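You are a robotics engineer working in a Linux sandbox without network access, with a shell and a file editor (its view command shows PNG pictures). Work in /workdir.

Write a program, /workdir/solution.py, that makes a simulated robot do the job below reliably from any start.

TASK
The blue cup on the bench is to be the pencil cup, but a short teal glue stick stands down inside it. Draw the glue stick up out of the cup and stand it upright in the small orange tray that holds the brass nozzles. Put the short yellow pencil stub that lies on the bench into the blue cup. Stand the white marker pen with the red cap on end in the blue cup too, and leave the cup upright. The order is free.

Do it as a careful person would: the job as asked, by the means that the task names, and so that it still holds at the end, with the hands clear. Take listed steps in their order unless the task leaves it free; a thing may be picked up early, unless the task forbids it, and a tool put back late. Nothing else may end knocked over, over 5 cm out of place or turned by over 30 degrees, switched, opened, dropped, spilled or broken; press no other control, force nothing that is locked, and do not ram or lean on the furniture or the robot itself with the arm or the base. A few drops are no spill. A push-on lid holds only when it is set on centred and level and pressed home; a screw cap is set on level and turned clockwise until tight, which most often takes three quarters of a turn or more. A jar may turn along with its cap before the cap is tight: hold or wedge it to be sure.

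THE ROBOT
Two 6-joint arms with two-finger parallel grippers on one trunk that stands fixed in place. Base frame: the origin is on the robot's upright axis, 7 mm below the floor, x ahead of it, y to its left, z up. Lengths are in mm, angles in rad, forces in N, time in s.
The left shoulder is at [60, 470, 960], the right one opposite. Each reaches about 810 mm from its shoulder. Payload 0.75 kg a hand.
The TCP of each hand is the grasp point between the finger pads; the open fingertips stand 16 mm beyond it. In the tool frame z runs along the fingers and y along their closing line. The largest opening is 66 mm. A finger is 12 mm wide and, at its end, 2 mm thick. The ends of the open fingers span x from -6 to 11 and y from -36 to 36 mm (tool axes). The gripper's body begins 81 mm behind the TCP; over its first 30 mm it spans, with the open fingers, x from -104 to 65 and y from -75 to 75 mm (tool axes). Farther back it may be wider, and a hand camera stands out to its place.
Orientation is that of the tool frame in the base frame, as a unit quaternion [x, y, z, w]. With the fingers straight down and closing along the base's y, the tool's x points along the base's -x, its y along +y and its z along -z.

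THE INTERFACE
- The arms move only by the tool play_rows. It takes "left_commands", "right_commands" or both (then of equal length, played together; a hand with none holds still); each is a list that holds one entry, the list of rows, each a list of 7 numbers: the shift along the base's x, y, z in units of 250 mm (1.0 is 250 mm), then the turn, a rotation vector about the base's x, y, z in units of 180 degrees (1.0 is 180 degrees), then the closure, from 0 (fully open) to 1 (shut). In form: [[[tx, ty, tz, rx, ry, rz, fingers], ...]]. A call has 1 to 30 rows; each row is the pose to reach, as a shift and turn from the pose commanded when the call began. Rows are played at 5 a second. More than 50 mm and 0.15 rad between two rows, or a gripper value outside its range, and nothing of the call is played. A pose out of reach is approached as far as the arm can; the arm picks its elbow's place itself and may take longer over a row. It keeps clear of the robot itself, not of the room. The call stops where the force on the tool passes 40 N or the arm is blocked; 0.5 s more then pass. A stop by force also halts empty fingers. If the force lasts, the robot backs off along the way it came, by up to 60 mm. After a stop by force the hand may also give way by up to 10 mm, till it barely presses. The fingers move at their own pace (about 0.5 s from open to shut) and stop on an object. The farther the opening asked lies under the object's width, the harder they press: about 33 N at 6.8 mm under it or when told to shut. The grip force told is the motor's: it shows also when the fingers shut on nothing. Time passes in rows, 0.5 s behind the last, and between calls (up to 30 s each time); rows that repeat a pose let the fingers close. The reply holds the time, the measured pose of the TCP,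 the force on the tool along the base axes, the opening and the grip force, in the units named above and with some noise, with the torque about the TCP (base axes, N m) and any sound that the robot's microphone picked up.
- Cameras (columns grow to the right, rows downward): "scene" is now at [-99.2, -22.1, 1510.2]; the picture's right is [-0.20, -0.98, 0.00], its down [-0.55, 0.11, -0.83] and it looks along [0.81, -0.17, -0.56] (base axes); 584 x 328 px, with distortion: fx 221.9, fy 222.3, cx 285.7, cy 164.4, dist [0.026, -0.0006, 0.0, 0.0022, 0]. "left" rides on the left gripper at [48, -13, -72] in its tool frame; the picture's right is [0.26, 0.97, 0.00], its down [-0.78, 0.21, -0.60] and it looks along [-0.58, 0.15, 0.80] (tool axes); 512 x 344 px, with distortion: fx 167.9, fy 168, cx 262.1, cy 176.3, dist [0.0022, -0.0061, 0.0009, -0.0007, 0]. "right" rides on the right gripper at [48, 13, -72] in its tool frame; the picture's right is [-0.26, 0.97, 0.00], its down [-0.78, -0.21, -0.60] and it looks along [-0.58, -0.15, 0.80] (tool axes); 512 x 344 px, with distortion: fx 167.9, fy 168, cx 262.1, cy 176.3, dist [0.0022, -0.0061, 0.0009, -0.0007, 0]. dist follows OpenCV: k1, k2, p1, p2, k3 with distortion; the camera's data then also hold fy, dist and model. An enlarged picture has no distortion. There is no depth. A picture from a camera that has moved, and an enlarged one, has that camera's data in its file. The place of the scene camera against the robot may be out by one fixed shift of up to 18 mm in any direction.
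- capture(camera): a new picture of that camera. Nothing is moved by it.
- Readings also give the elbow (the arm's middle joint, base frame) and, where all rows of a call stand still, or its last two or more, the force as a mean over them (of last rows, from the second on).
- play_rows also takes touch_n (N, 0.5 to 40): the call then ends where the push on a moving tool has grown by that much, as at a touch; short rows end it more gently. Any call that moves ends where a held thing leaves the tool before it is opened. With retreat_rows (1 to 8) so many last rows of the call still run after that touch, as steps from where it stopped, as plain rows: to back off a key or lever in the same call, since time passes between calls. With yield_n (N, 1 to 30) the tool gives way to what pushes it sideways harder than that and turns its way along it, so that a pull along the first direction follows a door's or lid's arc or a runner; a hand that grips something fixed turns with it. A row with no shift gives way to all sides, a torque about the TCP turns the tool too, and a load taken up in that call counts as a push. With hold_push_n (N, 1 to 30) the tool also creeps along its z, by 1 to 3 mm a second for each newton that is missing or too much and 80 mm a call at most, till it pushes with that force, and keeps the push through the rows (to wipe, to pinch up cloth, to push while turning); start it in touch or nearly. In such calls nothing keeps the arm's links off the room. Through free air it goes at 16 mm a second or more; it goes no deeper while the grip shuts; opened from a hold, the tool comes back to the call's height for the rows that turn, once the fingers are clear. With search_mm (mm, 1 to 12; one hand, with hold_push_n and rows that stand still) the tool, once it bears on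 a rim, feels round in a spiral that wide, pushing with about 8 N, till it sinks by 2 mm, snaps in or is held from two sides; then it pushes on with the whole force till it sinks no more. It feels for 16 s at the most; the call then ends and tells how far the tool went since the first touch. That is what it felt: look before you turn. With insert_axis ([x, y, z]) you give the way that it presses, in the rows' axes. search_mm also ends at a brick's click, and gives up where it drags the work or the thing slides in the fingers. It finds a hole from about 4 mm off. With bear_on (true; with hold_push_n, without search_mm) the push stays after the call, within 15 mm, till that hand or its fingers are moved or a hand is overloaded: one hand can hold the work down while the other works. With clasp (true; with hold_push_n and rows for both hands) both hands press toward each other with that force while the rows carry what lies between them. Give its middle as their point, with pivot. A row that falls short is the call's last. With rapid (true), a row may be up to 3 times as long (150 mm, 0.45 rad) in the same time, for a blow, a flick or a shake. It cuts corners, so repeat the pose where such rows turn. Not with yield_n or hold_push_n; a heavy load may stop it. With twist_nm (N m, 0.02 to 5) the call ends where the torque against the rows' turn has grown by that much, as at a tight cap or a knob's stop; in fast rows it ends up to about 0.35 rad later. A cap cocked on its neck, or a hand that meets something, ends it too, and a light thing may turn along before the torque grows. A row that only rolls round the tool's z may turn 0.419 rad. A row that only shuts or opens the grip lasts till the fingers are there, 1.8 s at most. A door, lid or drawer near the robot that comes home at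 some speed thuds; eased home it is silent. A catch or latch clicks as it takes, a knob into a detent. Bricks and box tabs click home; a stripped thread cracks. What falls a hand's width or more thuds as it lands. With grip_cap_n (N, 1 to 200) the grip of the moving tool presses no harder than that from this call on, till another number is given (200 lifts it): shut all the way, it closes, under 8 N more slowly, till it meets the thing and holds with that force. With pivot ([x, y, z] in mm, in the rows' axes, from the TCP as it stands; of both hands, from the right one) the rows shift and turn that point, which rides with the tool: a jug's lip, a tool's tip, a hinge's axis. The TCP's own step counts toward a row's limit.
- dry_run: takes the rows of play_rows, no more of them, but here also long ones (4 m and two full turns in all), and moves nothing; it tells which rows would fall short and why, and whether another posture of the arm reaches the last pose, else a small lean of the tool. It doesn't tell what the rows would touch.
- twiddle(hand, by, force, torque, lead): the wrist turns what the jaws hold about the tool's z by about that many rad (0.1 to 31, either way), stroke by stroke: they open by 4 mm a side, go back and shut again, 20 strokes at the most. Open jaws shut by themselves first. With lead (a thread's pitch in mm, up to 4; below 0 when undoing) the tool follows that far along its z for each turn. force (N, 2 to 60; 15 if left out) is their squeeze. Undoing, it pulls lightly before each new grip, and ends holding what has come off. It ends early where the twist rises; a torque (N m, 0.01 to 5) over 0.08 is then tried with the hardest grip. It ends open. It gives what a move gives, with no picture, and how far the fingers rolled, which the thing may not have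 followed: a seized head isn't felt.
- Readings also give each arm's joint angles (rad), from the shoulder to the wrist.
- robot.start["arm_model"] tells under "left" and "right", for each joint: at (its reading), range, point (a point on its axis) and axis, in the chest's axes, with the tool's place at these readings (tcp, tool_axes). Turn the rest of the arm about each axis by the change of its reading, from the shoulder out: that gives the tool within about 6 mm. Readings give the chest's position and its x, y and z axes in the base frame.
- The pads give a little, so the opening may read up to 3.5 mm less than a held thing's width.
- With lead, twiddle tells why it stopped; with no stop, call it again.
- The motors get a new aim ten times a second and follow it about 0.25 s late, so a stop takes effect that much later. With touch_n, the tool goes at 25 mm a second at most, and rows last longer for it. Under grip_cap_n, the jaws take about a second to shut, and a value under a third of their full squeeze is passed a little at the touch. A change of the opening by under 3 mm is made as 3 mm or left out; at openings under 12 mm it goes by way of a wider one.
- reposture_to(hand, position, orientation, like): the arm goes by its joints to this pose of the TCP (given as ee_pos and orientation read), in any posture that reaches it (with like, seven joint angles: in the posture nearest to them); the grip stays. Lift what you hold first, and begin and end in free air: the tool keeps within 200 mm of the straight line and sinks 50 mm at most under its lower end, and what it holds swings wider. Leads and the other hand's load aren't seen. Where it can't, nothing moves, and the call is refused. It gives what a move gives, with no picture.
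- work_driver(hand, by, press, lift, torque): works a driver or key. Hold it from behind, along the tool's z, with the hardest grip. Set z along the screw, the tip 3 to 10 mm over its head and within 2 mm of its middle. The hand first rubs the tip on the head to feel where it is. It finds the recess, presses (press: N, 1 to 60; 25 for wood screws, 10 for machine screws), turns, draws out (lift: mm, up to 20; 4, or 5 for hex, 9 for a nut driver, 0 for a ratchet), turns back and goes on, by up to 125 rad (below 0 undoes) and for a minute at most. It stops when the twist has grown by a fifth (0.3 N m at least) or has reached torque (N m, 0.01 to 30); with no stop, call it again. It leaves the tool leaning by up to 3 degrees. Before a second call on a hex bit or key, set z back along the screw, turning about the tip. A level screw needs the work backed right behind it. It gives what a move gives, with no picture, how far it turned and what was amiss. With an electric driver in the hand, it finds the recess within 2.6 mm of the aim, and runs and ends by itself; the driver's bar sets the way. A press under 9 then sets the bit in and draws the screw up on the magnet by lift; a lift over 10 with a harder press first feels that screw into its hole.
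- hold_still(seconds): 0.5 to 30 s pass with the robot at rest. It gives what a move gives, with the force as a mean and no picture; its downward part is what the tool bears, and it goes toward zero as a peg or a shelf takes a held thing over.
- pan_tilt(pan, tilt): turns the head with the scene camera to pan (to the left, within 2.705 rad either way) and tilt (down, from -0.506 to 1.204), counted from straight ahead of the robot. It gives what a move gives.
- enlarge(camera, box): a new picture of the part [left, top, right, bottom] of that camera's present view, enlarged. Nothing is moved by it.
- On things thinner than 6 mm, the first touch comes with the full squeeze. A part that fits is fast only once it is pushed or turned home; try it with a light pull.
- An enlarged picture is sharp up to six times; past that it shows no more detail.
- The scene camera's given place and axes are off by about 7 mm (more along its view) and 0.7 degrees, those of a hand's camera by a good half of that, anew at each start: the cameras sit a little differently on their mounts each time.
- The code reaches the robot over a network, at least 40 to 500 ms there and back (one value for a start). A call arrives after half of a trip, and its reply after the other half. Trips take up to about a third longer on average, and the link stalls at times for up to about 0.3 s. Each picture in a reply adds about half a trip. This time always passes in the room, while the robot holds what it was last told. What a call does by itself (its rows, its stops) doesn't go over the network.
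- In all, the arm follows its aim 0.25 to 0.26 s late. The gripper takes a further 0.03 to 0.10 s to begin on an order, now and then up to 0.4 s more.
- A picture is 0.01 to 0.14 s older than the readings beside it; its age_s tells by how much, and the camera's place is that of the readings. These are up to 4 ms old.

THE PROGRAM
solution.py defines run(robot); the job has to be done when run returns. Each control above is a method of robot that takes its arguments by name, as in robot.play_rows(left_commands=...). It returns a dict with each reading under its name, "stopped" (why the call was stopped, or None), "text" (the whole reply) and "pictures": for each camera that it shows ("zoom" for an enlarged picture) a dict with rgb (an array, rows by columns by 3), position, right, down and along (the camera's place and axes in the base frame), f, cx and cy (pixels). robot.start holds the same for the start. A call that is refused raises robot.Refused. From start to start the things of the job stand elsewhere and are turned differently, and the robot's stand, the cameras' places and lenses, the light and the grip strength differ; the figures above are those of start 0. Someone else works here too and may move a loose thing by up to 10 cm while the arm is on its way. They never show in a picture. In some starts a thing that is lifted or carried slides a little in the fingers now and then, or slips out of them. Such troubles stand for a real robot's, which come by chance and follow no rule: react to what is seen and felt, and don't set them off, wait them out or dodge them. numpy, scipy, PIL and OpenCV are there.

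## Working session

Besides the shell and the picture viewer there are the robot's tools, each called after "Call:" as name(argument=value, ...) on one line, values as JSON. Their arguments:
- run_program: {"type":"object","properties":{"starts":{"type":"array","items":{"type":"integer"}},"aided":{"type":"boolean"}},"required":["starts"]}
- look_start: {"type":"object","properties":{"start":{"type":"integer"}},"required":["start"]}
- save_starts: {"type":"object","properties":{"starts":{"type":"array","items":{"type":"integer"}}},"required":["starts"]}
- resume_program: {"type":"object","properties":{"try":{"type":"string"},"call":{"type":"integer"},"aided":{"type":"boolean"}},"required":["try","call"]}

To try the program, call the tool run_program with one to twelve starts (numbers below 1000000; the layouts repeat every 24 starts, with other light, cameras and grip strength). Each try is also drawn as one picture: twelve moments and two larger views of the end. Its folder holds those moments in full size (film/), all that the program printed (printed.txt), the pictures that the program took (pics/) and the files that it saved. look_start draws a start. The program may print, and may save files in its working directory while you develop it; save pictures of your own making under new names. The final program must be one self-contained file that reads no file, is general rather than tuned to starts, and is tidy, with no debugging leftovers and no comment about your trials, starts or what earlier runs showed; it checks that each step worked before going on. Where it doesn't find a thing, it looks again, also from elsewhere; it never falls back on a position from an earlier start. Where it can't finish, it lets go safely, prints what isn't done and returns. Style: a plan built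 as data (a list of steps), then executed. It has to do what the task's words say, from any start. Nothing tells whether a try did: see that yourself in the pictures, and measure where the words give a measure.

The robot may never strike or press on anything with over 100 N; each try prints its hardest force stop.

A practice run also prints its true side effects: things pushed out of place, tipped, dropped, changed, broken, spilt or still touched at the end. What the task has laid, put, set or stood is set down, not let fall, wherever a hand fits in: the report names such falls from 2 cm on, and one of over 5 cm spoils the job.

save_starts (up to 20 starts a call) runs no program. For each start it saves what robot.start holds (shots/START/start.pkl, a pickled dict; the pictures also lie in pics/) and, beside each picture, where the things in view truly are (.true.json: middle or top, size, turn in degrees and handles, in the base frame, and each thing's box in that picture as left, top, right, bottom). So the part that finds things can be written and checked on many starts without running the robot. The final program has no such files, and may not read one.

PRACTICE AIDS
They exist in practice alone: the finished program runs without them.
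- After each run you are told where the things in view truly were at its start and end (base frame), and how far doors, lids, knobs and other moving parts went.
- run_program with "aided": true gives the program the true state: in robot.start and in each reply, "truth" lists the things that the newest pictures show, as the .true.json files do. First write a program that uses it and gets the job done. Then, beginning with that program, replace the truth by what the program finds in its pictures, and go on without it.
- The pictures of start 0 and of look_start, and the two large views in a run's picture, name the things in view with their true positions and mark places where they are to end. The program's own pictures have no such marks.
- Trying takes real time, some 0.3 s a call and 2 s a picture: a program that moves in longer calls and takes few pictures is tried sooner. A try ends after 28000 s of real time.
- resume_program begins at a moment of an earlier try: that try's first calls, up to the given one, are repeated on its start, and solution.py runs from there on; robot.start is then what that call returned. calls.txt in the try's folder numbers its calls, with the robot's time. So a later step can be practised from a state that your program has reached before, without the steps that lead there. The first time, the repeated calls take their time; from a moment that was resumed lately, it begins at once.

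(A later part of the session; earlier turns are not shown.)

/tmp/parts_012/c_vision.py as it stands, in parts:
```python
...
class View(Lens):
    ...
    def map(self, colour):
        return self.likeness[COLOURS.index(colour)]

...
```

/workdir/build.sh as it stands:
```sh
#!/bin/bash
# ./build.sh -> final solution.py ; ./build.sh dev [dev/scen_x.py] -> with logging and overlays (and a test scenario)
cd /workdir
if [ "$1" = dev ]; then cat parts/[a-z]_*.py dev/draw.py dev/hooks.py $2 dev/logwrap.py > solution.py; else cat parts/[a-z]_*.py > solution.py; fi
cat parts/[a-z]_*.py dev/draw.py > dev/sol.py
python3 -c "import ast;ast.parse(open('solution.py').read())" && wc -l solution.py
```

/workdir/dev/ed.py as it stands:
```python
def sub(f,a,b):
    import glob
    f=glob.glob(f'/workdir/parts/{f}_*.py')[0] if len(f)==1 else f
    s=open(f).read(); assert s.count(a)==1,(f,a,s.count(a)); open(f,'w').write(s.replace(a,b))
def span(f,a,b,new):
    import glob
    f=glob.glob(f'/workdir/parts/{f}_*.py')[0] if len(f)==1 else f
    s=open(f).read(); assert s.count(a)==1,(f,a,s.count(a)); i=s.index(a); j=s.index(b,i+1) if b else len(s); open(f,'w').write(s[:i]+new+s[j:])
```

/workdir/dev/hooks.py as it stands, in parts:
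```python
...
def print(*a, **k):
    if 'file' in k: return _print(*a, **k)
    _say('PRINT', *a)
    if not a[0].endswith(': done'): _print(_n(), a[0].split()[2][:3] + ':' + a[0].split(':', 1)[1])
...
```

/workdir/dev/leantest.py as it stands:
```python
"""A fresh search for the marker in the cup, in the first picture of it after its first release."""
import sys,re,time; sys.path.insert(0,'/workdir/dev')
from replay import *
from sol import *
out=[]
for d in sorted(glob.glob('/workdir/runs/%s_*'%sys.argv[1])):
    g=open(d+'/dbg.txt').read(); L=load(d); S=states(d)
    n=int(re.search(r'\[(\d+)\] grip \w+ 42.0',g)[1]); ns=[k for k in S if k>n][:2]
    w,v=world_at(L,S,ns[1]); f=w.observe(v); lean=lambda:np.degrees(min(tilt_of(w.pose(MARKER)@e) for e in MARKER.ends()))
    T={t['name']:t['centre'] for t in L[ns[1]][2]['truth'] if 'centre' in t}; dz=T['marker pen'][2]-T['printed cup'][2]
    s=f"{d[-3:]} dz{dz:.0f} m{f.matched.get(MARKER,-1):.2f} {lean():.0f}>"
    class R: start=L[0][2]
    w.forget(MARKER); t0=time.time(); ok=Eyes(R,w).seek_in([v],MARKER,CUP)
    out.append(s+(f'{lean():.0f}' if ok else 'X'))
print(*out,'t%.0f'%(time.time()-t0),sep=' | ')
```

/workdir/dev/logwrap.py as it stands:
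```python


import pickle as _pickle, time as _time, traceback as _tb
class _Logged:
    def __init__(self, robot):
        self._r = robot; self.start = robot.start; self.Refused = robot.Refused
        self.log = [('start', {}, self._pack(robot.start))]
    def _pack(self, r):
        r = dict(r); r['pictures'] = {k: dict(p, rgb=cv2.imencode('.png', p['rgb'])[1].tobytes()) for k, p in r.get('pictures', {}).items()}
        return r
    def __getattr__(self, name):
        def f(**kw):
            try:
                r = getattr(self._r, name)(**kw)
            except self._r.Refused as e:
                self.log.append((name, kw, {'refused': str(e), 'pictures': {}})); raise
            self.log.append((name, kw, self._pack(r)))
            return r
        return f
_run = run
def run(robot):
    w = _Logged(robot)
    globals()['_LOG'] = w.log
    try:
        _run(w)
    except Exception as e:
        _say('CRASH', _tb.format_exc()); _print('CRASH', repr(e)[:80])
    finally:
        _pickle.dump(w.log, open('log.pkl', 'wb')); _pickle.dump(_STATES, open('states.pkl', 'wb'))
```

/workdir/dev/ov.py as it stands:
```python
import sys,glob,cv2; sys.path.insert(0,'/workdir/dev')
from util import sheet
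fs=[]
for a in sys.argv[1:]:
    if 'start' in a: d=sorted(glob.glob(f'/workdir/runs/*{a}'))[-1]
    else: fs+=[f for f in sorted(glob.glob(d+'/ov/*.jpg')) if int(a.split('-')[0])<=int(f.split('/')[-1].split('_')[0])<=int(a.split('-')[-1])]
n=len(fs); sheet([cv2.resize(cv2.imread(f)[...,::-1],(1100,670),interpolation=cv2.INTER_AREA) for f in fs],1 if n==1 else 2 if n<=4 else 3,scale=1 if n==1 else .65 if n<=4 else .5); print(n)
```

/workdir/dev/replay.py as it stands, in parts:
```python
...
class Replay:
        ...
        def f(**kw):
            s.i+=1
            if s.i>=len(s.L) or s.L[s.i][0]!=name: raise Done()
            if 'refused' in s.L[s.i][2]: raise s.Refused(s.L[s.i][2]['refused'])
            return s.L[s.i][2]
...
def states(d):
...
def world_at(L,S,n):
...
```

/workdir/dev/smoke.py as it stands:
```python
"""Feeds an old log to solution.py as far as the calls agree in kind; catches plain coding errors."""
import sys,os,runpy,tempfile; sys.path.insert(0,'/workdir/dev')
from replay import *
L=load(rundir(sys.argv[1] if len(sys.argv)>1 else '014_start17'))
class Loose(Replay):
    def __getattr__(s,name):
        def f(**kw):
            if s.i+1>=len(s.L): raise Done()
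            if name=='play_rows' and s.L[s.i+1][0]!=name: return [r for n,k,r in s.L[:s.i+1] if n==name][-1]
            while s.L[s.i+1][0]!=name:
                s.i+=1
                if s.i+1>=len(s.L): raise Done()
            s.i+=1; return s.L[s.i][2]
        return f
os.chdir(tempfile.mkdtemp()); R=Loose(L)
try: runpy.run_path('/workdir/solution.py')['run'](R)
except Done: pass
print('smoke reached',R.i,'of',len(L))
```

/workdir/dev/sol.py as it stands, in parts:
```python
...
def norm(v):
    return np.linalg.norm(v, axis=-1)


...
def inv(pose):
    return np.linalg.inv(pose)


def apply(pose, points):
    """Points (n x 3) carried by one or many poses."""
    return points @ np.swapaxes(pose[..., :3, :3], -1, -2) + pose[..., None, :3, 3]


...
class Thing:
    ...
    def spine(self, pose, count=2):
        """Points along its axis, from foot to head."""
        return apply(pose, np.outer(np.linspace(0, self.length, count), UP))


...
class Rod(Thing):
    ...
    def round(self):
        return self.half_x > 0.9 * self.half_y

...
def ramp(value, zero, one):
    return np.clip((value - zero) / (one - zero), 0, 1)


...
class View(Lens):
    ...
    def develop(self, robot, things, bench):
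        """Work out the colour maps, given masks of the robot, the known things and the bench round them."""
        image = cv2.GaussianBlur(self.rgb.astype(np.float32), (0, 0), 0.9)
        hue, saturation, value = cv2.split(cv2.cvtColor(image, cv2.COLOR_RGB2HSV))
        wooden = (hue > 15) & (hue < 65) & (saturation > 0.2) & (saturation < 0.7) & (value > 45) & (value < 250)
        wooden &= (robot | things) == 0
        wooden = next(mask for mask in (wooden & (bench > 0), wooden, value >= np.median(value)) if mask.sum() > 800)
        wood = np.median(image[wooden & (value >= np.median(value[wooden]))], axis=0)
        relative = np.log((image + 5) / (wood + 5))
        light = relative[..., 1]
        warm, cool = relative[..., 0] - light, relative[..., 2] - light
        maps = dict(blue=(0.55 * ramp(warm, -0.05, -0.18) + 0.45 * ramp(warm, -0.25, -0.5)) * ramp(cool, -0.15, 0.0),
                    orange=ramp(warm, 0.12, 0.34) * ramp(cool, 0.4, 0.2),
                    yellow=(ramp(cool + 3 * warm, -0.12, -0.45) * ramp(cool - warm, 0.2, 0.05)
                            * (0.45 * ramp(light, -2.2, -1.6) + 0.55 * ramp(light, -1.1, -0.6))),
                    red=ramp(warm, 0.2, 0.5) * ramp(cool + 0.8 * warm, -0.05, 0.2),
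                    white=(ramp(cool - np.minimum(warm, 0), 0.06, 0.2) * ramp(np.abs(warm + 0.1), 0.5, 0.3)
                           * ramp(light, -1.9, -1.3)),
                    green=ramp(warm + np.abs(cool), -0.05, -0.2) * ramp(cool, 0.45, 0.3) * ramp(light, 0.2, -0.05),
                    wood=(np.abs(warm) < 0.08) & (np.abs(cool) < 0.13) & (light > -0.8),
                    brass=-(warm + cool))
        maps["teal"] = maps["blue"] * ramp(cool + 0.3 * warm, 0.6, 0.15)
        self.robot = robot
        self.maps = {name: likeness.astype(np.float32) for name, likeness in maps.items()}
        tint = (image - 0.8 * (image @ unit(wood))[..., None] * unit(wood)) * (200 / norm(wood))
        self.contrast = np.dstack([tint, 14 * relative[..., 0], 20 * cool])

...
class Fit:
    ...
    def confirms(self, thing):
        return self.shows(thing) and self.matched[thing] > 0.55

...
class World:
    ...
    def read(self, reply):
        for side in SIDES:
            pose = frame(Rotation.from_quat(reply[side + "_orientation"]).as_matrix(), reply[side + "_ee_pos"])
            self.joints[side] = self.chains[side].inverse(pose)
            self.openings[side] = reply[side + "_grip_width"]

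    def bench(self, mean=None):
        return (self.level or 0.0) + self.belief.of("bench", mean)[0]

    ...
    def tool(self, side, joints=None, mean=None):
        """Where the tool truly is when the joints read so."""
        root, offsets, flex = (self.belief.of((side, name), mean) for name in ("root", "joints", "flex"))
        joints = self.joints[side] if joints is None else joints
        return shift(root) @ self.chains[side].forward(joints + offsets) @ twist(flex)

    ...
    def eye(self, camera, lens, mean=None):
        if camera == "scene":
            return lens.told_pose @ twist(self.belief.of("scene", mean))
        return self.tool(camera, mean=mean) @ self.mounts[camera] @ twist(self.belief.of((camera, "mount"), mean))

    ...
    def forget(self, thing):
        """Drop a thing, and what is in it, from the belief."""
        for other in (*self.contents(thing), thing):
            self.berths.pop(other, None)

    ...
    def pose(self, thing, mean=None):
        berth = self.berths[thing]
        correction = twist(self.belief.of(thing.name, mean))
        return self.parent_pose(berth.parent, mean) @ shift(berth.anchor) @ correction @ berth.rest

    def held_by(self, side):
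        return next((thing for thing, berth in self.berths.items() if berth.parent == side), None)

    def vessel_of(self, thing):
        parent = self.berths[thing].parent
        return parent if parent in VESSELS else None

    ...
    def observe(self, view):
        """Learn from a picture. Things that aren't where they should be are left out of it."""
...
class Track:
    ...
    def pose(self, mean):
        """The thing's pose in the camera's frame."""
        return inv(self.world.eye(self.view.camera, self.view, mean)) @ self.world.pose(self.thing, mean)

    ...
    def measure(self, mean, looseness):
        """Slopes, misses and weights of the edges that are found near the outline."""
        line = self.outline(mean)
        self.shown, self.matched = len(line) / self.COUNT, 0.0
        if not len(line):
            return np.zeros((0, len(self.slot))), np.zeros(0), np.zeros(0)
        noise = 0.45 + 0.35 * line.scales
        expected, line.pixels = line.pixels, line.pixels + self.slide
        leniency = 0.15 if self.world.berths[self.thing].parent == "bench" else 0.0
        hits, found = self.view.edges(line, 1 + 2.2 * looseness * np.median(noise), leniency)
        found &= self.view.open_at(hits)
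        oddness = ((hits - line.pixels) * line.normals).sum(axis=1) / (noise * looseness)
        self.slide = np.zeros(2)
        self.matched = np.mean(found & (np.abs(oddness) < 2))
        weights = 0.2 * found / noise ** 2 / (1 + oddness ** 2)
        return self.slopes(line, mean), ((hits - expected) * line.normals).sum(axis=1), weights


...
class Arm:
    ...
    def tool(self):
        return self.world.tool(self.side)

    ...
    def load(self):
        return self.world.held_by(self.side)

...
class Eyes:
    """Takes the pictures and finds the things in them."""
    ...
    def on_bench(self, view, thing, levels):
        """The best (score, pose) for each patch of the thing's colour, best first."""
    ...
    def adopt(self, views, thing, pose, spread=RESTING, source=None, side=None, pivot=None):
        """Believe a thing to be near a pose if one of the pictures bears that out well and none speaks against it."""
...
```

Call:
run_program(starts=[294,298,304,307,309,312,319,326], aided=true)

```text
start 294: the program ran to its end; ended at 265 s after 198 calls; force stops 0; side effects: none; picture: runs/037_start294/film.png
truly, at the start (base frame, mm): glue stick middle [547.0, 23.0, 927.0], turned -129.0 degrees; screw tray top [538.0, 267.0, 872.0], turned 63.0 degrees; carpenter pencil middle [433.0, 115.0, 873.0], turned -136.0 degrees; printed cup middle [547.0, 23.0, 907.0], turned -129.0 degrees; marker pen middle [567.0, -138.0, 878.0], turned 117.0 degrees; screw tray middle [538.0, 267.0, 882.0], turned 63.0 degrees; ball bearing middle [638.0, 117.0, 873.0], turned -129.0 degrees
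truly, at the end (base frame, mm): glue stick middle [524.0, 274.0, 922.0], turned -143.0 degrees; screw tray top [538.0, 267.0, 872.0], turned 63.0 degrees; carpenter pencil middle [561.0, 13.0, 908.0], turned 51.0 degrees; printed cup middle [547.0, 22.0, 907.0], turned -129.0 degrees; marker pen middle [534.0, 26.0, 946.0], turned -157.0 degrees; screw tray middle [538.0, 267.0, 882.0], turned 63.0 degrees; brass nozzle middle [539.0, 252.0, 877.0], turned 53.0 degrees; press ram middle [708.0, 408.0, 1032.0], slid to -0.0 (shut 0.0, open 62.0)
truly, parts that move: press ram slides from 0 (shut) to 62 (open) mm: -0 at the start, -0 to -0 on the way, -0 at the end; press lever turns from 0 (shut) to 110 (open) degrees: -0 at the start, -0 to -0 on the way, -0 at the end

start 298: the program ran to its end; ended at 347 s after 235 calls; force stops 0; side effects: none; picture: runs/037_start298/film.png
truly, at the start (base frame, mm): glue stick middle [519.0, -11.0, 917.0], turned -136.0 degrees; screw tray top [579.0, 253.0, 862.0], turned 65.0 degrees; carpenter pencil middle [445.0, 42.0, 863.0], turned -143.0 degrees; printed cup middle [519.0, -11.0, 897.0], turned -136.0 degrees; marker pen middle [620.0, -133.0, 869.0], turned 42.0 degrees; screw tray middle [579.0, 253.0, 872.0], turned 65.0 degrees; ball bearing middle [620.0, 72.0, 863.0], turned -136.0 degrees
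truly, at the end (base frame, mm): glue stick middle [564.0, 258.0, 912.0], turned -73.0 degrees; screw tray top [579.0, 253.0, 862.0], turned 65.0 degrees; carpenter pencil middle [532.0, -28.0, 899.0], turned 42.0 degrees; printed cup middle [520.0, -11.0, 897.0], turned -137.0 degrees; marker pen middle [512.0, 2.0, 936.0], turned 77.0 degrees; screw tray middle [579.0, 253.0, 872.0], turned 65.0 degrees
truly, parts that move: press ram slides from 0 (shut) to 62 (open) mm: -0 at the start, -0 to -0 on the way, -0 at the end; press lever turns from 0 (shut) to 110 (open) degrees: -0 at the start, -0 to -0 on the way, -0 at the end

start 304: the program ran to its end; ended at 319 s after 211 calls; force stops 0; side effects: none; picture: runs/037_start304/film.png
truly, at the start (base frame, mm): glue stick middle [511.0, -27.0, 926.0], turned -139.0 degrees; screw tray top [591.0, 225.0, 872.0], turned 38.0 degrees; carpenter pencil middle [350.0, 92.0, 872.0], turned -57.0 degrees; printed cup middle [511.0, -27.0, 906.0], turned -139.0 degrees; marker pen middle [622.0, -249.0, 878.0], turned -24.0 degrees; screw tray middle [591.0, 225.0, 881.0], turned 38.0 degrees; ball bearing middle [616.0, 50.0, 872.0], turned -139.0 degrees
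truly, at the end (base frame, mm): glue stick middle [561.0, 223.0, 921.0], turned -98.0 degrees; screw tray top [591.0, 225.0, 872.0], turned 38.0 degrees; carpenter pencil middle [529.0, -15.0, 907.0], turned 145.0 degrees; printed cup middle [517.0, -26.0, 906.0], turned -138.0 degrees; marker pen middle [504.0, -30.0, 945.0], turned -78.0 degrees
truly, parts that move: press ram slides from 0 (shut) to 62 (open) mm: -0 at the start, -0 to -0 on the way, -0 at the end; press lever turns from 0 (shut) to 110 (open) degrees: -0 at the start, -0 to -0 on the way, -0 at the end
76 pen: the pencil stub is not where it was

start 307: the program ran to its end; ended at 266 s after 199 calls; force stops 0; side effects: none; picture: runs/037_start307/film.png
truly, at the start (base frame, mm): glue stick middle [526.0, -22.0, 916.0], turned -139.0 degrees; screw tray top [558.0, 219.0, 862.0], turned 63.0 degrees; carpenter pencil middle [433.0, 130.0, 862.0], turned 127.0 degrees; printed cup middle [526.0, -22.0, 896.0], turned -139.0 degrees; marker pen middle [536.0, -159.0, 868.0], turned 38.0 degrees; screw tray middle [558.0, 219.0, 871.0], turned 63.0 degrees
truly, at the end (base frame, mm): glue stick middle [543.0, 227.0, 911.0], turned -176.0 degrees; screw tray top [558.0, 219.0, 862.0], turned 63.0 degrees; carpenter pencil middle [541.0, -9.0, 898.0], turned -45.0 degrees; printed cup middle [527.0, -22.0, 896.0], turned -139.0 degrees; marker pen middle [516.0, -26.0, 935.0], turned -70.0 degrees
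truly, parts that move: press ram slides from 0 (shut) to 62 (open) mm: -0 at the start, -0 to -0 on the way, -0 at the end; press lever turns from 0 (shut) to 110 (open) degrees: -0 at the start, -0 to -0 on the way, -0 at the end

start 309: the program ran to its end; ended at 433 s after 249 calls; force stops 0; side effects: none; picture: runs/037_start309/film.png
truly, at the start (base frame, mm): glue stick middle [506.0, -25.0, 918.0], turned -132.0 degrees; screw tray top [540.0, 243.0, 864.0], turned -160.0 degrees; carpenter pencil middle [443.0, 26.0, 864.0], turned -60.0 degrees; printed cup middle [506.0, -25.0, 898.0], turned -132.0 degrees; marker pen middle [617.0, -131.0, 870.0], turned 36.0 degrees; screw tray middle [540.0, 243.0, 873.0], turned -160.0 degrees; ball bearing middle [601.0, 64.0, 864.0], turned -132.0 degrees
truly, at the end (base frame, mm): glue stick middle [570.0, 236.0, 913.0], turned -138.0 degrees; screw tray top [540.0, 243.0, 864.0], turned -160.0 degrees; carpenter pencil middle [518.0, -12.0, 900.0], turned 127.0 degrees; printed cup middle [508.0, -25.0, 898.0], turned -132.0 degrees; marker pen middle [501.0, -36.0, 937.0], turned 6.0 degrees; screw tray middle [540.0, 243.0, 873.0], turned -160.0 degrees; press ram middle [686.0, 351.0, 1023.0], slid to -0.0 (shut 0.0, open 62.0)
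truly, parts that move: press ram slides from 0 (shut) to 62 (open) mm: -0 at the start, -0 to -0 on the way, -0 at the end; press lever turns from 0 (shut) to 110 (open) degrees: -0 at the start, -0 to -0 on the way, -0 at the end
122 mar: the marker pen is not where it was
152 mar: the marker pen is not where it was
159 mar: the marker pen is not where it was
166 mar: the marker pen is not where it was
180 mar: the marker pen is not where it was

start 312: the program ran to its end; ended at 356 s after 195 calls; force stops 0; side effects: none; picture: runs/037_start312/film.png
truly, at the start (base frame, mm): glue stick middle [531.0, 19.0, 925.0], turned -132.0 degrees; screw tray top [539.0, 292.0, 870.0], turned 125.0 degrees; carpenter pencil middle [502.0, 121.0, 871.0], turned -121.0 degrees; printed cup middle [531.0, 19.0, 905.0], turned -132.0 degrees; marker pen middle [629.0, -151.0, 876.0], turned 36.0 degrees; screw tray middle [539.0, 292.0, 880.0], turned 125.0 degrees
truly, at the end (base frame, mm): glue stick middle [541.0, 261.0, 920.0], turned -98.0 degrees; screw tray top [539.0, 292.0, 870.0], turned 125.0 degrees; carpenter pencil middle [550.0, 3.0, 907.0], turned 46.0 degrees; printed cup middle [535.0, 17.0, 905.0], turned -134.0 degrees; marker pen middle [522.0, 25.0, 944.0], turned 71.0 degrees; screw tray middle [539.0, 292.0, 880.0], turned 125.0 degrees
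truly, parts that move: press ram slides from 0 (shut) to 62 (open) mm: -0 at the start, -0 to -0 on the way, -0 at the end; press lever turns from 0 (shut) to 110 (open) degrees: -0 at the start, -0 to -0 on the way, -0 at the end

start 319: the program ran to its end; ended at 276 s after 198 calls; force stops 0; side effects: none; picture: runs/037_start319/film.png
truly, at the start (base frame, mm): glue stick middle [541.0, 64.0, 926.0], turned -134.0 degrees; screw tray top [578.0, 307.0, 872.0], turned -125.0 degrees; carpenter pencil middle [478.0, 137.0, 872.0], turned -9.0 degrees; printed cup middle [541.0, 64.0, 906.0], turned -134.0 degrees; marker pen middle [485.0, 5.0, 878.0], turned -33.0 degrees; screw tray middle [578.0, 307.0, 881.0], turned -125.0 degrees; ball bearing middle [639.0, 151.0, 872.0], turned -134.0 degrees
truly, at the end (base frame, mm): glue stick middle [578.0, 277.0, 921.0], turned -79.0 degrees; screw tray top [578.0, 307.0, 872.0], turned -125.0 degrees; carpenter pencil middle [566.0, 57.0, 909.0], turned -113.0 degrees; printed cup middle [547.0, 64.0, 906.0], turned -134.0 degrees; marker pen middle [534.0, 68.0, 945.0], turned -61.0 degrees; brass nozzle middle [565.0, 302.0, 877.0], turned -135.0 degrees; brass nozzle middle [579.0, 322.0, 877.0], turned -135.0 degrees; screw tray middle [578.0, 307.0, 881.0], turned -125.0 degrees
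truly, parts that move: press ram slides from 0 (shut) to 62 (open) mm: -0 at the start, -0 to -0 on the way, -0 at the end; press lever turns from 0 (shut) to 110 (open) degrees: -0 at the start, -0 to -0 on the way, -0 at the end

start 326: the program ran to its end; ended at 332 s after 225 calls; force stops 0; side effects: none; picture: runs/037_start326/film.png
truly, at the start (base frame, mm): glue stick middle [528.0, 44.0, 916.0], turned -130.0 degrees; screw tray top [497.0, 256.0, 862.0], turned 134.0 degrees; carpenter pencil middle [318.0, 101.0, 862.0], turned 174.0 degrees; printed cup middle [528.0, 44.0, 896.0], turned -130.0 degrees; marker pen middle [628.0, -130.0, 868.0], turned 137.0 degrees; screw tray middle [497.0, 256.0, 871.0], turned 134.0 degrees; ball bearing middle [620.0, 137.0, 862.0], turned -130.0 degrees; ball bearing middle [650.0, 112.0, 862.0], turned -130.0 degrees
truly, at the end (base frame, mm): glue stick middle [505.0, 224.0, 911.0], turned -153.0 degrees; screw tray top [497.0, 256.0, 862.0], turned 134.0 degrees; carpenter pencil middle [543.0, 30.0, 898.0], turned 46.0 degrees; printed cup middle [529.0, 44.0, 896.0], turned -131.0 degrees; marker pen middle [520.0, 49.0, 935.0], turned 118.0 degrees; screw tray middle [497.0, 256.0, 871.0], turned 134.0 degrees; brass nozzle middle [511.0, 252.0, 867.0], turned 124.0 degrees; press ram middle [693.0, 428.0, 1021.0], slid to -0.0 (shut 0.0, open 62.0)
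truly, parts that move: press ram slides from 0 (shut) to 62 (open) mm: -0 at the start, -0 to -0 on the way, -0 at the end; press lever turns from 0 (shut) to 110 (open) degrees: -0 at the start, -0 to -0 on the way, -0 at the end
164 mar: the marker pen needs another grasp
177 mar: the marker pen needs another grasp
```

```bash
cd /workdir && ./build.sh; for d in runs/037_*; do echo $d; sed -n '/TILTED/,$p' $d/dbg.txt | grep -E "GRASP|adopt.*True|STOP|CRASH|grip \w+ 0 " | sed 's/marker pen//; s/strain //; s/\[[-0-9. ]*\] tilt/tilt/' | cut -c1-60 | head -12 | tr '\n' ';'; echo; done
```

```text
1697 solution.py
runs/037_start294
[152] adopt  True 1 mar 0.72/0.74 tilt 146;[152] GRASP  left 5.7 40.0 slant -25;[170] grip left 0 -> 15.4;[194] adopt  True 0 mar 0.62/0.92 tilt 180;[198] adopt  True 0 mar 0.62/0.92 tilt 180;
runs/037_start298
[193] adopt  True 2 mar 0.58/0.86 tilt 141;[193] GRASP  right 3.6 40.0 slant -45;[207] grip right 0 -> 15.7;[231] adopt  True 1 mar 0.67/0.85 tilt 180;[235] adopt  True 1 mar 0.67/0.85 tilt 180;
runs/037_start304
[170] adopt  True 2 mar 0.72/0.81 tilt 145;[170] GRASP  right 7.1 40.0 slant -20;[184] grip right 0 -> 15.4;[207] adopt  True 0 mar 0.62/0.95 tilt 180;[211] adopt  True 0 mar 0.62/0.95 tilt 180;
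runs/037_start307
[157] adopt  True 1 mar 0.58/0.83 tilt 161;[161] adopt  True 2 mar 0.60/0.86 tilt 160;[161] GRASP  right 3.0 40.0 slant -50;[175] grip right 0 -> 15.7;[199] adopt  True 1 mar 0.63/0.95 tilt 180;
runs/037_start309
[208] adopt  True 0 mar 0.72/0.84 tilt 146;[208] GRASP  left 3.8 40.0 slant -35;[222] grip left 0 -> 15.6;[245] adopt  True 0 mar 0.67/0.88 tilt 180;[249] adopt  True 0 mar 0.67/0.88 tilt 180;
runs/037_start312
[154] adopt  True 0 mar 0.72/0.79 tilt 145;[154] GRASP  right 3.8 40.0 slant -40;[168] grip right 0 -> 15.4;[191] adopt  True 1 mar 0.63/0.92 tilt 180;[195] adopt  True 1 mar 0.63/0.92 tilt 180;
runs/037_start319
[156] adopt  True 2 mar 0.68/0.98 tilt 141;[156] GRASP  left 5.9 40.0 slant -25;[170] grip left 0 -> 15.6;[194] adopt  True 0 mar 0.63/0.84 tilt 180;[198] adopt  True 0 mar 0.63/0.84 tilt 180;
runs/037_start326
[159] adopt  True 1 mar 0.57/0.88 tilt 40;[159] GRASP  left 0.1 40.0 slant 50;[164] adopt  True 3 mar 0.50/0.93 tilt 38;[169] adopt  True 1 mar 0.57/0.91 tilt 40;[169] GRASP  left 0.1 40.0 slant 50;[177] adopt  True 1 mar 0.45/0.70 tilt 37;[182] adopt  True 1 mar 0.57/0.88 tilt 40;[182] GRASP  left 0.1 40.0 slant 55;[196] grip left 0 -> 16.8;[221] adopt  True 2 mar 0.65/0.97 tilt 1;[225] adopt  True 1 mar 0.65/0.95 tilt 1;
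```

```bash
cd /workdir; awk -F'[][]' '$2>=120 && $2<=200' runs/037_start309/dbg.txt | grep -E "obs right|adopt|PRINT|GRASP|grip \w+ 0 " | sed 's/marker pen//; s/strain //; s/bench.*//; s/tra [0-9./]* //; s/glu [0-9./]* //; s/stand the  in the cup: the//' | cut -c1-70; python3 dev/ov.py 037_start309 148-152 179-180
```

```text
[122] obs right 0 cup 0.50/1.00 pen 0.15/0.89 mar 1.00/0.00 
[122] PRINT  marker pen is not where it was
[130] adopt  True 0 mar 1.00/0.88 [ 637.8 -185.5  869.8] tilt 90
[130] GRASP  right 9.7 40.0 slant -40
[135] obs right 0 mar 1.00/0.98 
[138] obs right 0 mar 1.00/0.98 
[141] obs right 0 mar 1.00/0.92 
[147] grip right 0 -> 15.6
[152] obs right 0 cup 0.18/1.00 mar 0.45/0.00 
[152] adopt  False 0  [ 482.4  -30.9 1091.2] tilt 168
[152] PRINT  marker pen is not where it was
[159] obs right 0 cup 0.17/1.00 mar 0.45/0.00 pen 0.03/0.00 
[159] adopt  False 0  [ 482.4  -33.  1086.2] tilt 174
[159] PRINT  marker pen is not where it was
[166] obs right 0 cup 0.18/1.00 mar 0.57/0.00 
[166] adopt  False 0  [ 479.7  -33.4 1092.2] tilt 168
[166] PRINT  marker pen is not where it was
[173] obs right 1 cup 0.08/1.00 mar 0.57/0.53 
[173] adopt  True 0  [ 484.1  -31.4 1099. ] tilt 172
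[176] obs right 1 cup 0.15/1.00 mar 0.62/0.51 
[180] obs right 0 cup 0.38/1.00 mar 0.60/0.00 
[180] adopt  False 0 mar 0.12/0.14 [ 484.9  -34.5 1023.4] tilt 174
[180] PRINT  marker pen is not where it was
[188] obs right 2 cup 0.15/1.00 mar 0.53/0.84 
[191] obs right 0 cup 0.30/1.00 mar 0.57/0.85 
[195] obs right 1 cup 0.58/1.00 mar 0.57/0.71 
4
```

View /tmp/a.png

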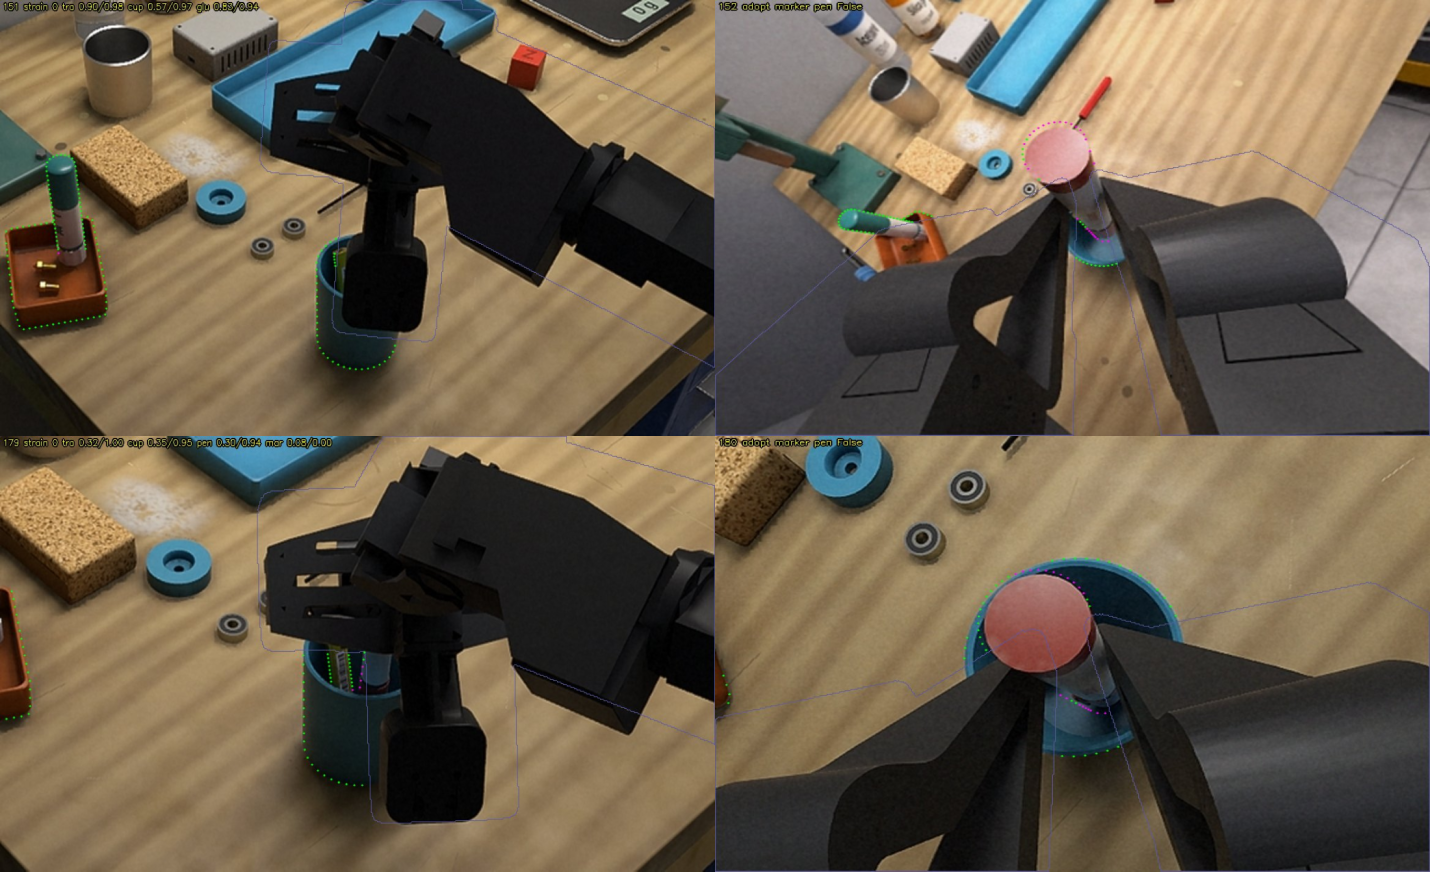

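```bash
cd /workdir && cp dev/sol.py /tmp/before_gloss.py && python3 - <<'E'
import sys; sys.path.insert(0,'dev')
from ed import *
sub('d','''leniency = 0.15 if self.world.berths[self.thing].parent == "bench" else 0.0''','''leniency = 0.0 if self.world.vessel_of(self.thing) else 0.15''')
E
./build.sh; cat > dev/heldtest.py <<'E'
"""Fits of held rods: /tmp/before_gloss.py against the present build."""
import sys,re,types; sys.path.insert(0,'/workdir/dev')
from replay import *
import sol as new
old=types.ModuleType('v1'); sys.modules['v1']=old; exec(open('/tmp/before_gloss.py').read(),old.__dict__)
rows=[]
for d in sorted(sum((glob.glob('/workdir/runs/'+a) for a in sys.argv[1:]),[])):
    L=load(d); S=states(d)
    for n in S:
        held=[(k,b['parent']) for k,b in S[n]['berths'].items() if b['parent'] in('left','right')]
        if not held: continue
        r=[]
        for m in (old,new):
            sys.modules['sol']=m; w,v=world_at(L,S,n); t=w.held_by(held[0][1]); f=w.observe(v)
            r.append((f.matched.get(t,-1),t.spine(np.linalg.inv(w.tool(held[0][1]))@w.pose(t)),f.confirms(t)))
        rows.append((d[-3:],n,v.camera[0],t.name[:3],round(r[0][0],2),round(r[1][0],2),round(np.linalg.norm(r[0][1]-r[1][1],axis=1).max(),1),r[0][2],r[1][2]))
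print(len(rows),'confirmed',sum(r[7] for r in rows),sum(r[8] for r in rows),'shift pct',np.percentile([r[6] for r in rows],[50,90,99,100]))
print(*[' '.join(map(str,r[:7])) for r in rows if r[7]!=r[8] or r[6]>2.5 or r[0]=='309' and r[2]=='r' and r[3]=='mar'],sep=' | ')
E
(python3 dev/heldtest.py '037_start309' '026_*' > /tmp/c1.txt 2>&1 & python3 dev/heldtest.py '02[34]_start1[01]*' > /tmp/c2.txt 2>&1; wait; tail -qn3 /tmp/c1.txt /tmp/c2.txt | cut -c1-1500)
```

```text
1697 solution.py
256 confirmed 206 209 shift pct [ 0.     0.3    4.245 21.1  ]
143 103 r pen 0.57 0.71 3.1 | 164 96 s pen 0.0 0.61 4.2 | 309 152 r mar 0.0 0.0 0.0 | 309 159 r mar 0.0 0.0 0.0 | 309 166 r mar 0.0 0.0 0.0 | 309 173 r mar 0.53 0.68 6.4 | 309 176 r mar 0.51 0.5 21.1 | 309 180 r mar 0.0 0.71 2.4 | 309 188 r mar 0.84 0.84 0.0 | 309 191 r mar 0.85 1.0 0.6 | 309 195 r mar 0.71 0.91 4.3
337 confirmed 273 275 shift pct [0.    0.2   1.092 2.5  ]
116 96 s pen 0.0 0.86 1.5 | 119 118 r pen 0.0 0.85 2.5
```

```bash
cd /workdir && python3 - <<'E'
import sys; sys.path.insert(0,'dev')
from ed import *
sub('d','''leniency = 0.0 if self.world.vessel_of(self.thing) else 0.15''','''leniency = 0.15 if self.world.berths[self.thing].parent == "bench" else 0.0''')
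sub('c','''red=ramp(warm, 0.2, 0.5) *''','''red=ramp(warm + 0.7 * np.clip(cool, 0, 0.3), 0.2, 0.5) *''')
E
./build.sh; cat > dev/alltest.py <<'E'
"""Fits of the marker in all pictures: /tmp/before_gloss.py against the present build."""
import sys,re,types; sys.path.insert(0,'/workdir/dev')
from replay import *
import sol as new
old=types.ModuleType('v1'); sys.modules['v1']=old; exec(open('/tmp/before_gloss.py').read(),old.__dict__)
rows=[]
for d in sorted(sum((glob.glob('/workdir/runs/'+a) for a in sys.argv[1:]),[])):
    L=load(d); S=states(d); n0=int(re.search(r'\[(\d+)\] GRASP marker',open(d+'/dbg.txt').read())[1])
    for n in S:
        if n<n0 or 'marker pen' not in S[n]['berths']: continue
        r=[]
        for m in (old,new):
            sys.modules['sol']=m; w,v=world_at(L,S,n); t=m.MARKER; f=w.observe(v)
            r.append((f.matched.get(t,-1),t.spine(np.linalg.inv(w.eye(v.camera,v))@w.pose(t)),f.confirms(t)))
        rows.append((d[-3:],n,v.camera[0],S[n]['berths']['marker pen']['parent'][0],round(r[0][0],2),round(r[1][0],2),round(np.linalg.norm(r[0][1]-r[1][1],axis=1).max(),1),r[0][2],r[1][2]))
print(len(rows),'confirmed',sum(r[7] for r in rows),sum(r[8] for r in rows),'shift pct',np.percentile([r[6] for r in rows],[50,90,99,100]).round(1))
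print(*[' '.join(map(str,r[:7])) for r in rows if r[7]!=r[8] or r[6]>2.5],sep=' | ')
E
(python3 dev/alltest.py '037_start309' '026_*' > /tmp/c1.txt 2>&1 & python3 dev/alltest.py '02[34]_*' > /tmp/c2.txt 2>&1; wait; tail -qn3 /tmp/c1.txt /tmp/c2.txt | cut -c1-1200); head -12 dev/findtest.py | cut -c1-160
```

```text
1697 solution.py
311 confirmed 231 236 shift pct [ 0.   0.5  2.3 12.8]
133 157 r r 0.0 0.96 1.0 | 309 152 r r 0.0 0.61 1.9 | 309 159 r r 0.0 0.61 5.4 | 309 166 r r 0.0 0.55 12.8 | 309 173 r r 0.53 0.53 4.4 | 309 176 r r 0.51 0.81 2.3 | 309 180 r r 0.0 0.68 1.8
480 confirmed 389 389 shift pct [0.1 0.6 2.  4.5]
112 147 r r 0.87 0.72 3.2 | 118 134 r r 0.77 0.81 2.7 | 123 136 r r 0.97 0.94 4.5
import sys,glob,time; sys.path.insert(0,'dev')
from util import *
from tru import *
np.set_printoptions(precision=0,suppress=True,linewidth=200)
acc={}
for d in sorted(glob.glob('runs/00[67]_start*')):
    L=load(d); w=World(L[0][2])
    for n,kw,r in L:
        if 'left_ee_pos' in r: w.read(r)
    P=[p for n,kw,r in L[1:] for p in r['pictures'].values()]
    class R: start=L[0][2]; capture=lambda camera:{'pictures':{'scene':P[0]}}
    e=Eyes(R,w); T=truth(L); TP,z=true_poses(T)
```

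```bash
cd /workdir; cat > dev/redtest.py <<'E'
import sys,re,types; sys.path.insert(0,'/workdir/dev')
from replay import *
import sol as new
old=types.ModuleType('v1'); sys.modules['v1']=old; exec(open('/tmp/before_gloss.py').read(),old.__dict__)
rows=[]
for d in sorted(sum((glob.glob('/workdir/runs/'+a) for a in sys.argv[1:]),[])):
    L=load(d); S=states(d); n0=int(re.search(r'\[(\d+)\] adopt marker pen True',open(d+'/dbg.txt').read())[1]); row=[]
    for n in (n0-1,n0):
        r=[]
        for m in (old,new):
            sys.modules['sol']=m; w,v=world_at(L,S,n)
            class R: start=L[0][2]
            f=m.Eyes(R,w).on_bench(v,m.MARKER,[w.bench()]); r.append((f[0][0],f[0][1][:3,3],f[1][0] if len(f)>1 else 0))
        row+=[r[0][0],r[1][0],r[0][2],r[1][2],np.linalg.norm(r[0][1]-r[1][1])]
    rows.append(row)
print(np.percentile(rows,[0,50,100],axis=0).round(2))
E
(python3 dev/redtest.py '03[67]_*' '026_*' > /tmp/c1.txt 2>&1 & python3 dev/redtest.py '02[34]_*' > /tmp/c2.txt 2>&1; wait; tail -qn3 /tmp/c1.txt /tmp/c2.txt); python3 dev/leantest.py '03[67]' | tail -1; ./build.sh && python3 dev/smoke.py 024_start114 | tail -2; awk 'length>120' solution.py | wc -l; cp solution.py /tmp/final_v4.py; diff /tmp/final_v3.py solution.py
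```

```text
[[0.65 0.67 0.1  0.16 0.19 0.7  0.71 0.   0.   0.15]
 [0.72 0.75 0.2  0.44 0.5  0.78 0.79 0.46 0.48 0.53]
 [0.81 0.82 0.51 0.52 2.35 0.84 0.85 0.54 0.55 3.45]]
[[ 0.55  0.57  0.15  0.15  0.16  0.52  0.57  0.    0.    0.18]
 [ 0.72  0.75  0.21  0.34  1.39  0.78  0.78  0.47  0.48  0.85]
 [ 0.78  0.8   0.5   0.53 16.34  0.82  0.84  0.55  0.56  3.47]]
291 dz29 m0.00 10>39 | 294 dz29 m0.67 11>34 | 298 dz30 m0.00 9>33 | 303 dz29 m0.00 10>36 | 304 dz28 m0.95 14>39 | 307 dz28 m0.00 9>39 | 309 dz29 m0.00 10>35 | 311 dz36 m0.95 21>18 | 294 dz29 m0.93 14>34 | 298 dz29 m0.00 9>X | 304 dz29 m0.91 16>35 | 307 dz37 m0.82 18>X | 309 dz29 m0.00 9>33 | 312 dz29 m0.00 11>35 | 319 dz28 m0.93 16>39 | 326 dz29 m0.00 10>40 | t2
1697 solution.py
stand the glue stick in the tray: the glue stick doesn't reach the floor of the tray
stand the glue stick in the tray: the glue stick is not where it was
0
387c387
<                     red=ramp(warm, 0.2, 0.5) * ramp(cool + 0.8 * warm, -0.05, 0.2),
---
>                     red=ramp(warm + 0.7 * np.clip(cool, 0, 0.3), 0.2, 0.5) * ramp(cool + 0.8 * warm, -0.05, 0.2),
1015c1015,1016
<     yield feet, STANDING
---
>     unlike_ends = rod.ends()[:len(rod.bands), None]
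>     yield np.concatenate(feet @ unlike_ends), STANDING
1020c1021,1022
<         yield tipped[np.arange(len(tipped)), (touching | (leans == leans[-1])).argmax(axis=1)], LEANING
---
>         resting = tipped[np.arange(len(tipped)), (touching | (leans == leans[-1])).argmax(axis=1)]
>         yield np.concatenate(resting @ unlike_ends), LEANING
1185a1188,1189
>                 elif thing is MARKER and world.vessel_of(thing):    # a fit can miss a lean along the line of sight
>                     self.seek_in([view], thing, world.vessel_of(thing))
1419c1423
<     Step("stand the marker pen in the cup", MARKER, CUP, nearly_standing, lean=0.7),
---
>     Step("stand the marker pen in the cup", MARKER, CUP, nearly_standing, lean=0.35),Traceback (most recent call last):
  File "/workdir/dev/smoke.py", line 16, in <module>
    try: runpy.run_path('/workdir/solution.py')['run'](R)
         ~~~~~~~~~~~~~~~~~~~~~~~~~~~~~~~~~~~~~~~~~~~~~^^^
  File "/workdir/solution.py", line 1697, in run
    Job(robot).execute(PLAN)
    ~~~~~~~~~~~~~~~~~~^^^^^^
  File "/workdir/solution.py", line 1684, in execute
    amiss = {step: self.carry_out(step) for step in plan}
                   ~~~~~~~~~~~~~~^^^^^^
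  File "/workdir/solution.py", line 1664, in carry_out
    if self.verify(step):
       ~~~~~~~~~~~^^^^^^
  File "/workdir/solution.py", line 1641, in verify
    self.find(step.vessel)
    ~~~~~~~~~^^^^^^^^^^^^^
  File "/workdir/solution.py", line 1484, in find
    if not any(self.eyes.seek(camera, thing) for camera in self.vantages()):
           ~~~^^^^^^^^^^^^^^^^^^^^^^^^^^^^^^^^^^^^^^^^^^^^^^^^^^^^^^^^^^^^^
  File "/workdir/solution.py", line 1484, in <genexpr>
    if not any(self.eyes.seek(camera, thing) for camera in self.vantages()):
               ~~~~~~~~~~~~~~^^^^^^^^^^^^^^^
  File "/workdir/solution.py", line 1194, in seek
    return any(search(camera, thing) for search in searches)
  File "/workdir/solution.py", line 1194, in <genexpr>
    return any(search(camera, thing) for search in searches)
               ~~~~~~^^^^^^^^^^^^^^^
  File "/workdir/solution.py", line 1156, in seek_on_bench
    survey = self.wide(camera) if around is None else self.close(camera, around + disc(330, 110))
             ~~~~~~~~~^^^^^^^^
  File "/workdir/solution.py", line 1033, in wide
    picture = self.robot.capture(camera=camera)["pictures"][camera]
              ~~~~~~~~~~~~~~~~~~~~~~~~~~~~~~~~~~~~~~~~~~~~~^^^^^^^^
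KeyError: 'scene'
```

```bash
cd /workdir && cat > dev/falsetest.py <<'E'
"""Red patches other than the marker that would be adopted as the marker: old against new."""
import sys,re,types; sys.path.insert(0,'/workdir/dev')
from replay import *
import sol as new
old=types.ModuleType('v1'); sys.modules['v1']=old; exec(open('/tmp/before_gloss.py').read(),old.__dict__)
out={0:[],1:[]}
for d in sorted(sum((glob.glob('/workdir/runs/'+a) for a in sys.argv[1:]),[])):
    L=load(d); S=states(d); n0=int(re.search(r'\[(\d+)\] adopt marker pen True',open(d+'/dbg.txt').read())[1])
    true=[t['centre'] for t in L[0][2]['truth'] if t['name']=='marker pen'][0]
    for n in [k for k in S if n0-1<=k<=n0+4]:
        for i,m in enumerate((old,new)):
            sys.modules['sol']=m; w,v=world_at(L,S,n); w.forget(m.MARKER)
            class R: start=L[0][2]
            e=m.Eyes(R,w)
            for s,p in e.on_bench(v,m.MARKER,[w.bench()]):
                cap=m.apply(p,np.array([[0,0,110.]]))[0]
                if s>0.4 and np.linalg.norm(cap-true)>95:
                    ok=s>0.5 and e.adopt([v],m.MARKER,p); w.forget(m.MARKER)
                    out[i].append((round(float(s),2),bool(ok),'tray' if np.linalg.norm(cap-w.pose(m.TRAY)[:3,3])<70 else 'other',d[-3:],n-n0))
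for i in out: print(len(out[i]),'adopted',sum(o[1] for o in out[i]),sorted(out[i],reverse=True)[:4])
E
(python3 dev/falsetest.py '03[67]_*' '026_*' > /tmp/c1.txt 2>&1 & python3 dev/falsetest.py '02[34]_*' > /tmp/c2.txt 2>&1; wait; tail -qn2 /tmp/c1.txt /tmp/c2.txt); grep -E "adopt (marker|pencil)" runs/024_start114/dbg.txt | head -3 | cut -c1-70; for r in 024_start115 026_start131; do python3 dev/smoke.py $r 2>&1 | tail -1; done
```

```text
1 adopted 0 [(0.44, False, 'other', '145', 0)]
1 adopted 0 [(0.44, False, 'other', '145', 0)]
0 adopted 0 []
0 adopted 0 []
[29] adopt pencil stub True strain 0 pen 1.00/0.92 [373.3  47.5 891.7]
[31] adopt marker pen True strain 0 mar 1.00/0.93 [ 551.4 -116.3  896.
smoke reached 156 of 157
smoke reached 175 of 176
```

```bash
cd /workdir && cmp solution.py /tmp/final_v4.py && wc -l solution.py && python3 -c "import ast;ast.parse(open('solution.py').read())" && grep -n "open(\|truth\|pickle" solution.py | head; ls runs 2>/dev/null | tail -3; ls
```

```text
1697 solution.py
1620:    def lay_in_the_open(self, rod, vessel):
1654:                self.lay_in_the_open(rod, vessel)
037_start312
037_start319
037_start326
build.sh
dev
parts
pics
runs
sheet.py
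shots
solution.py
start0
tab.py
```

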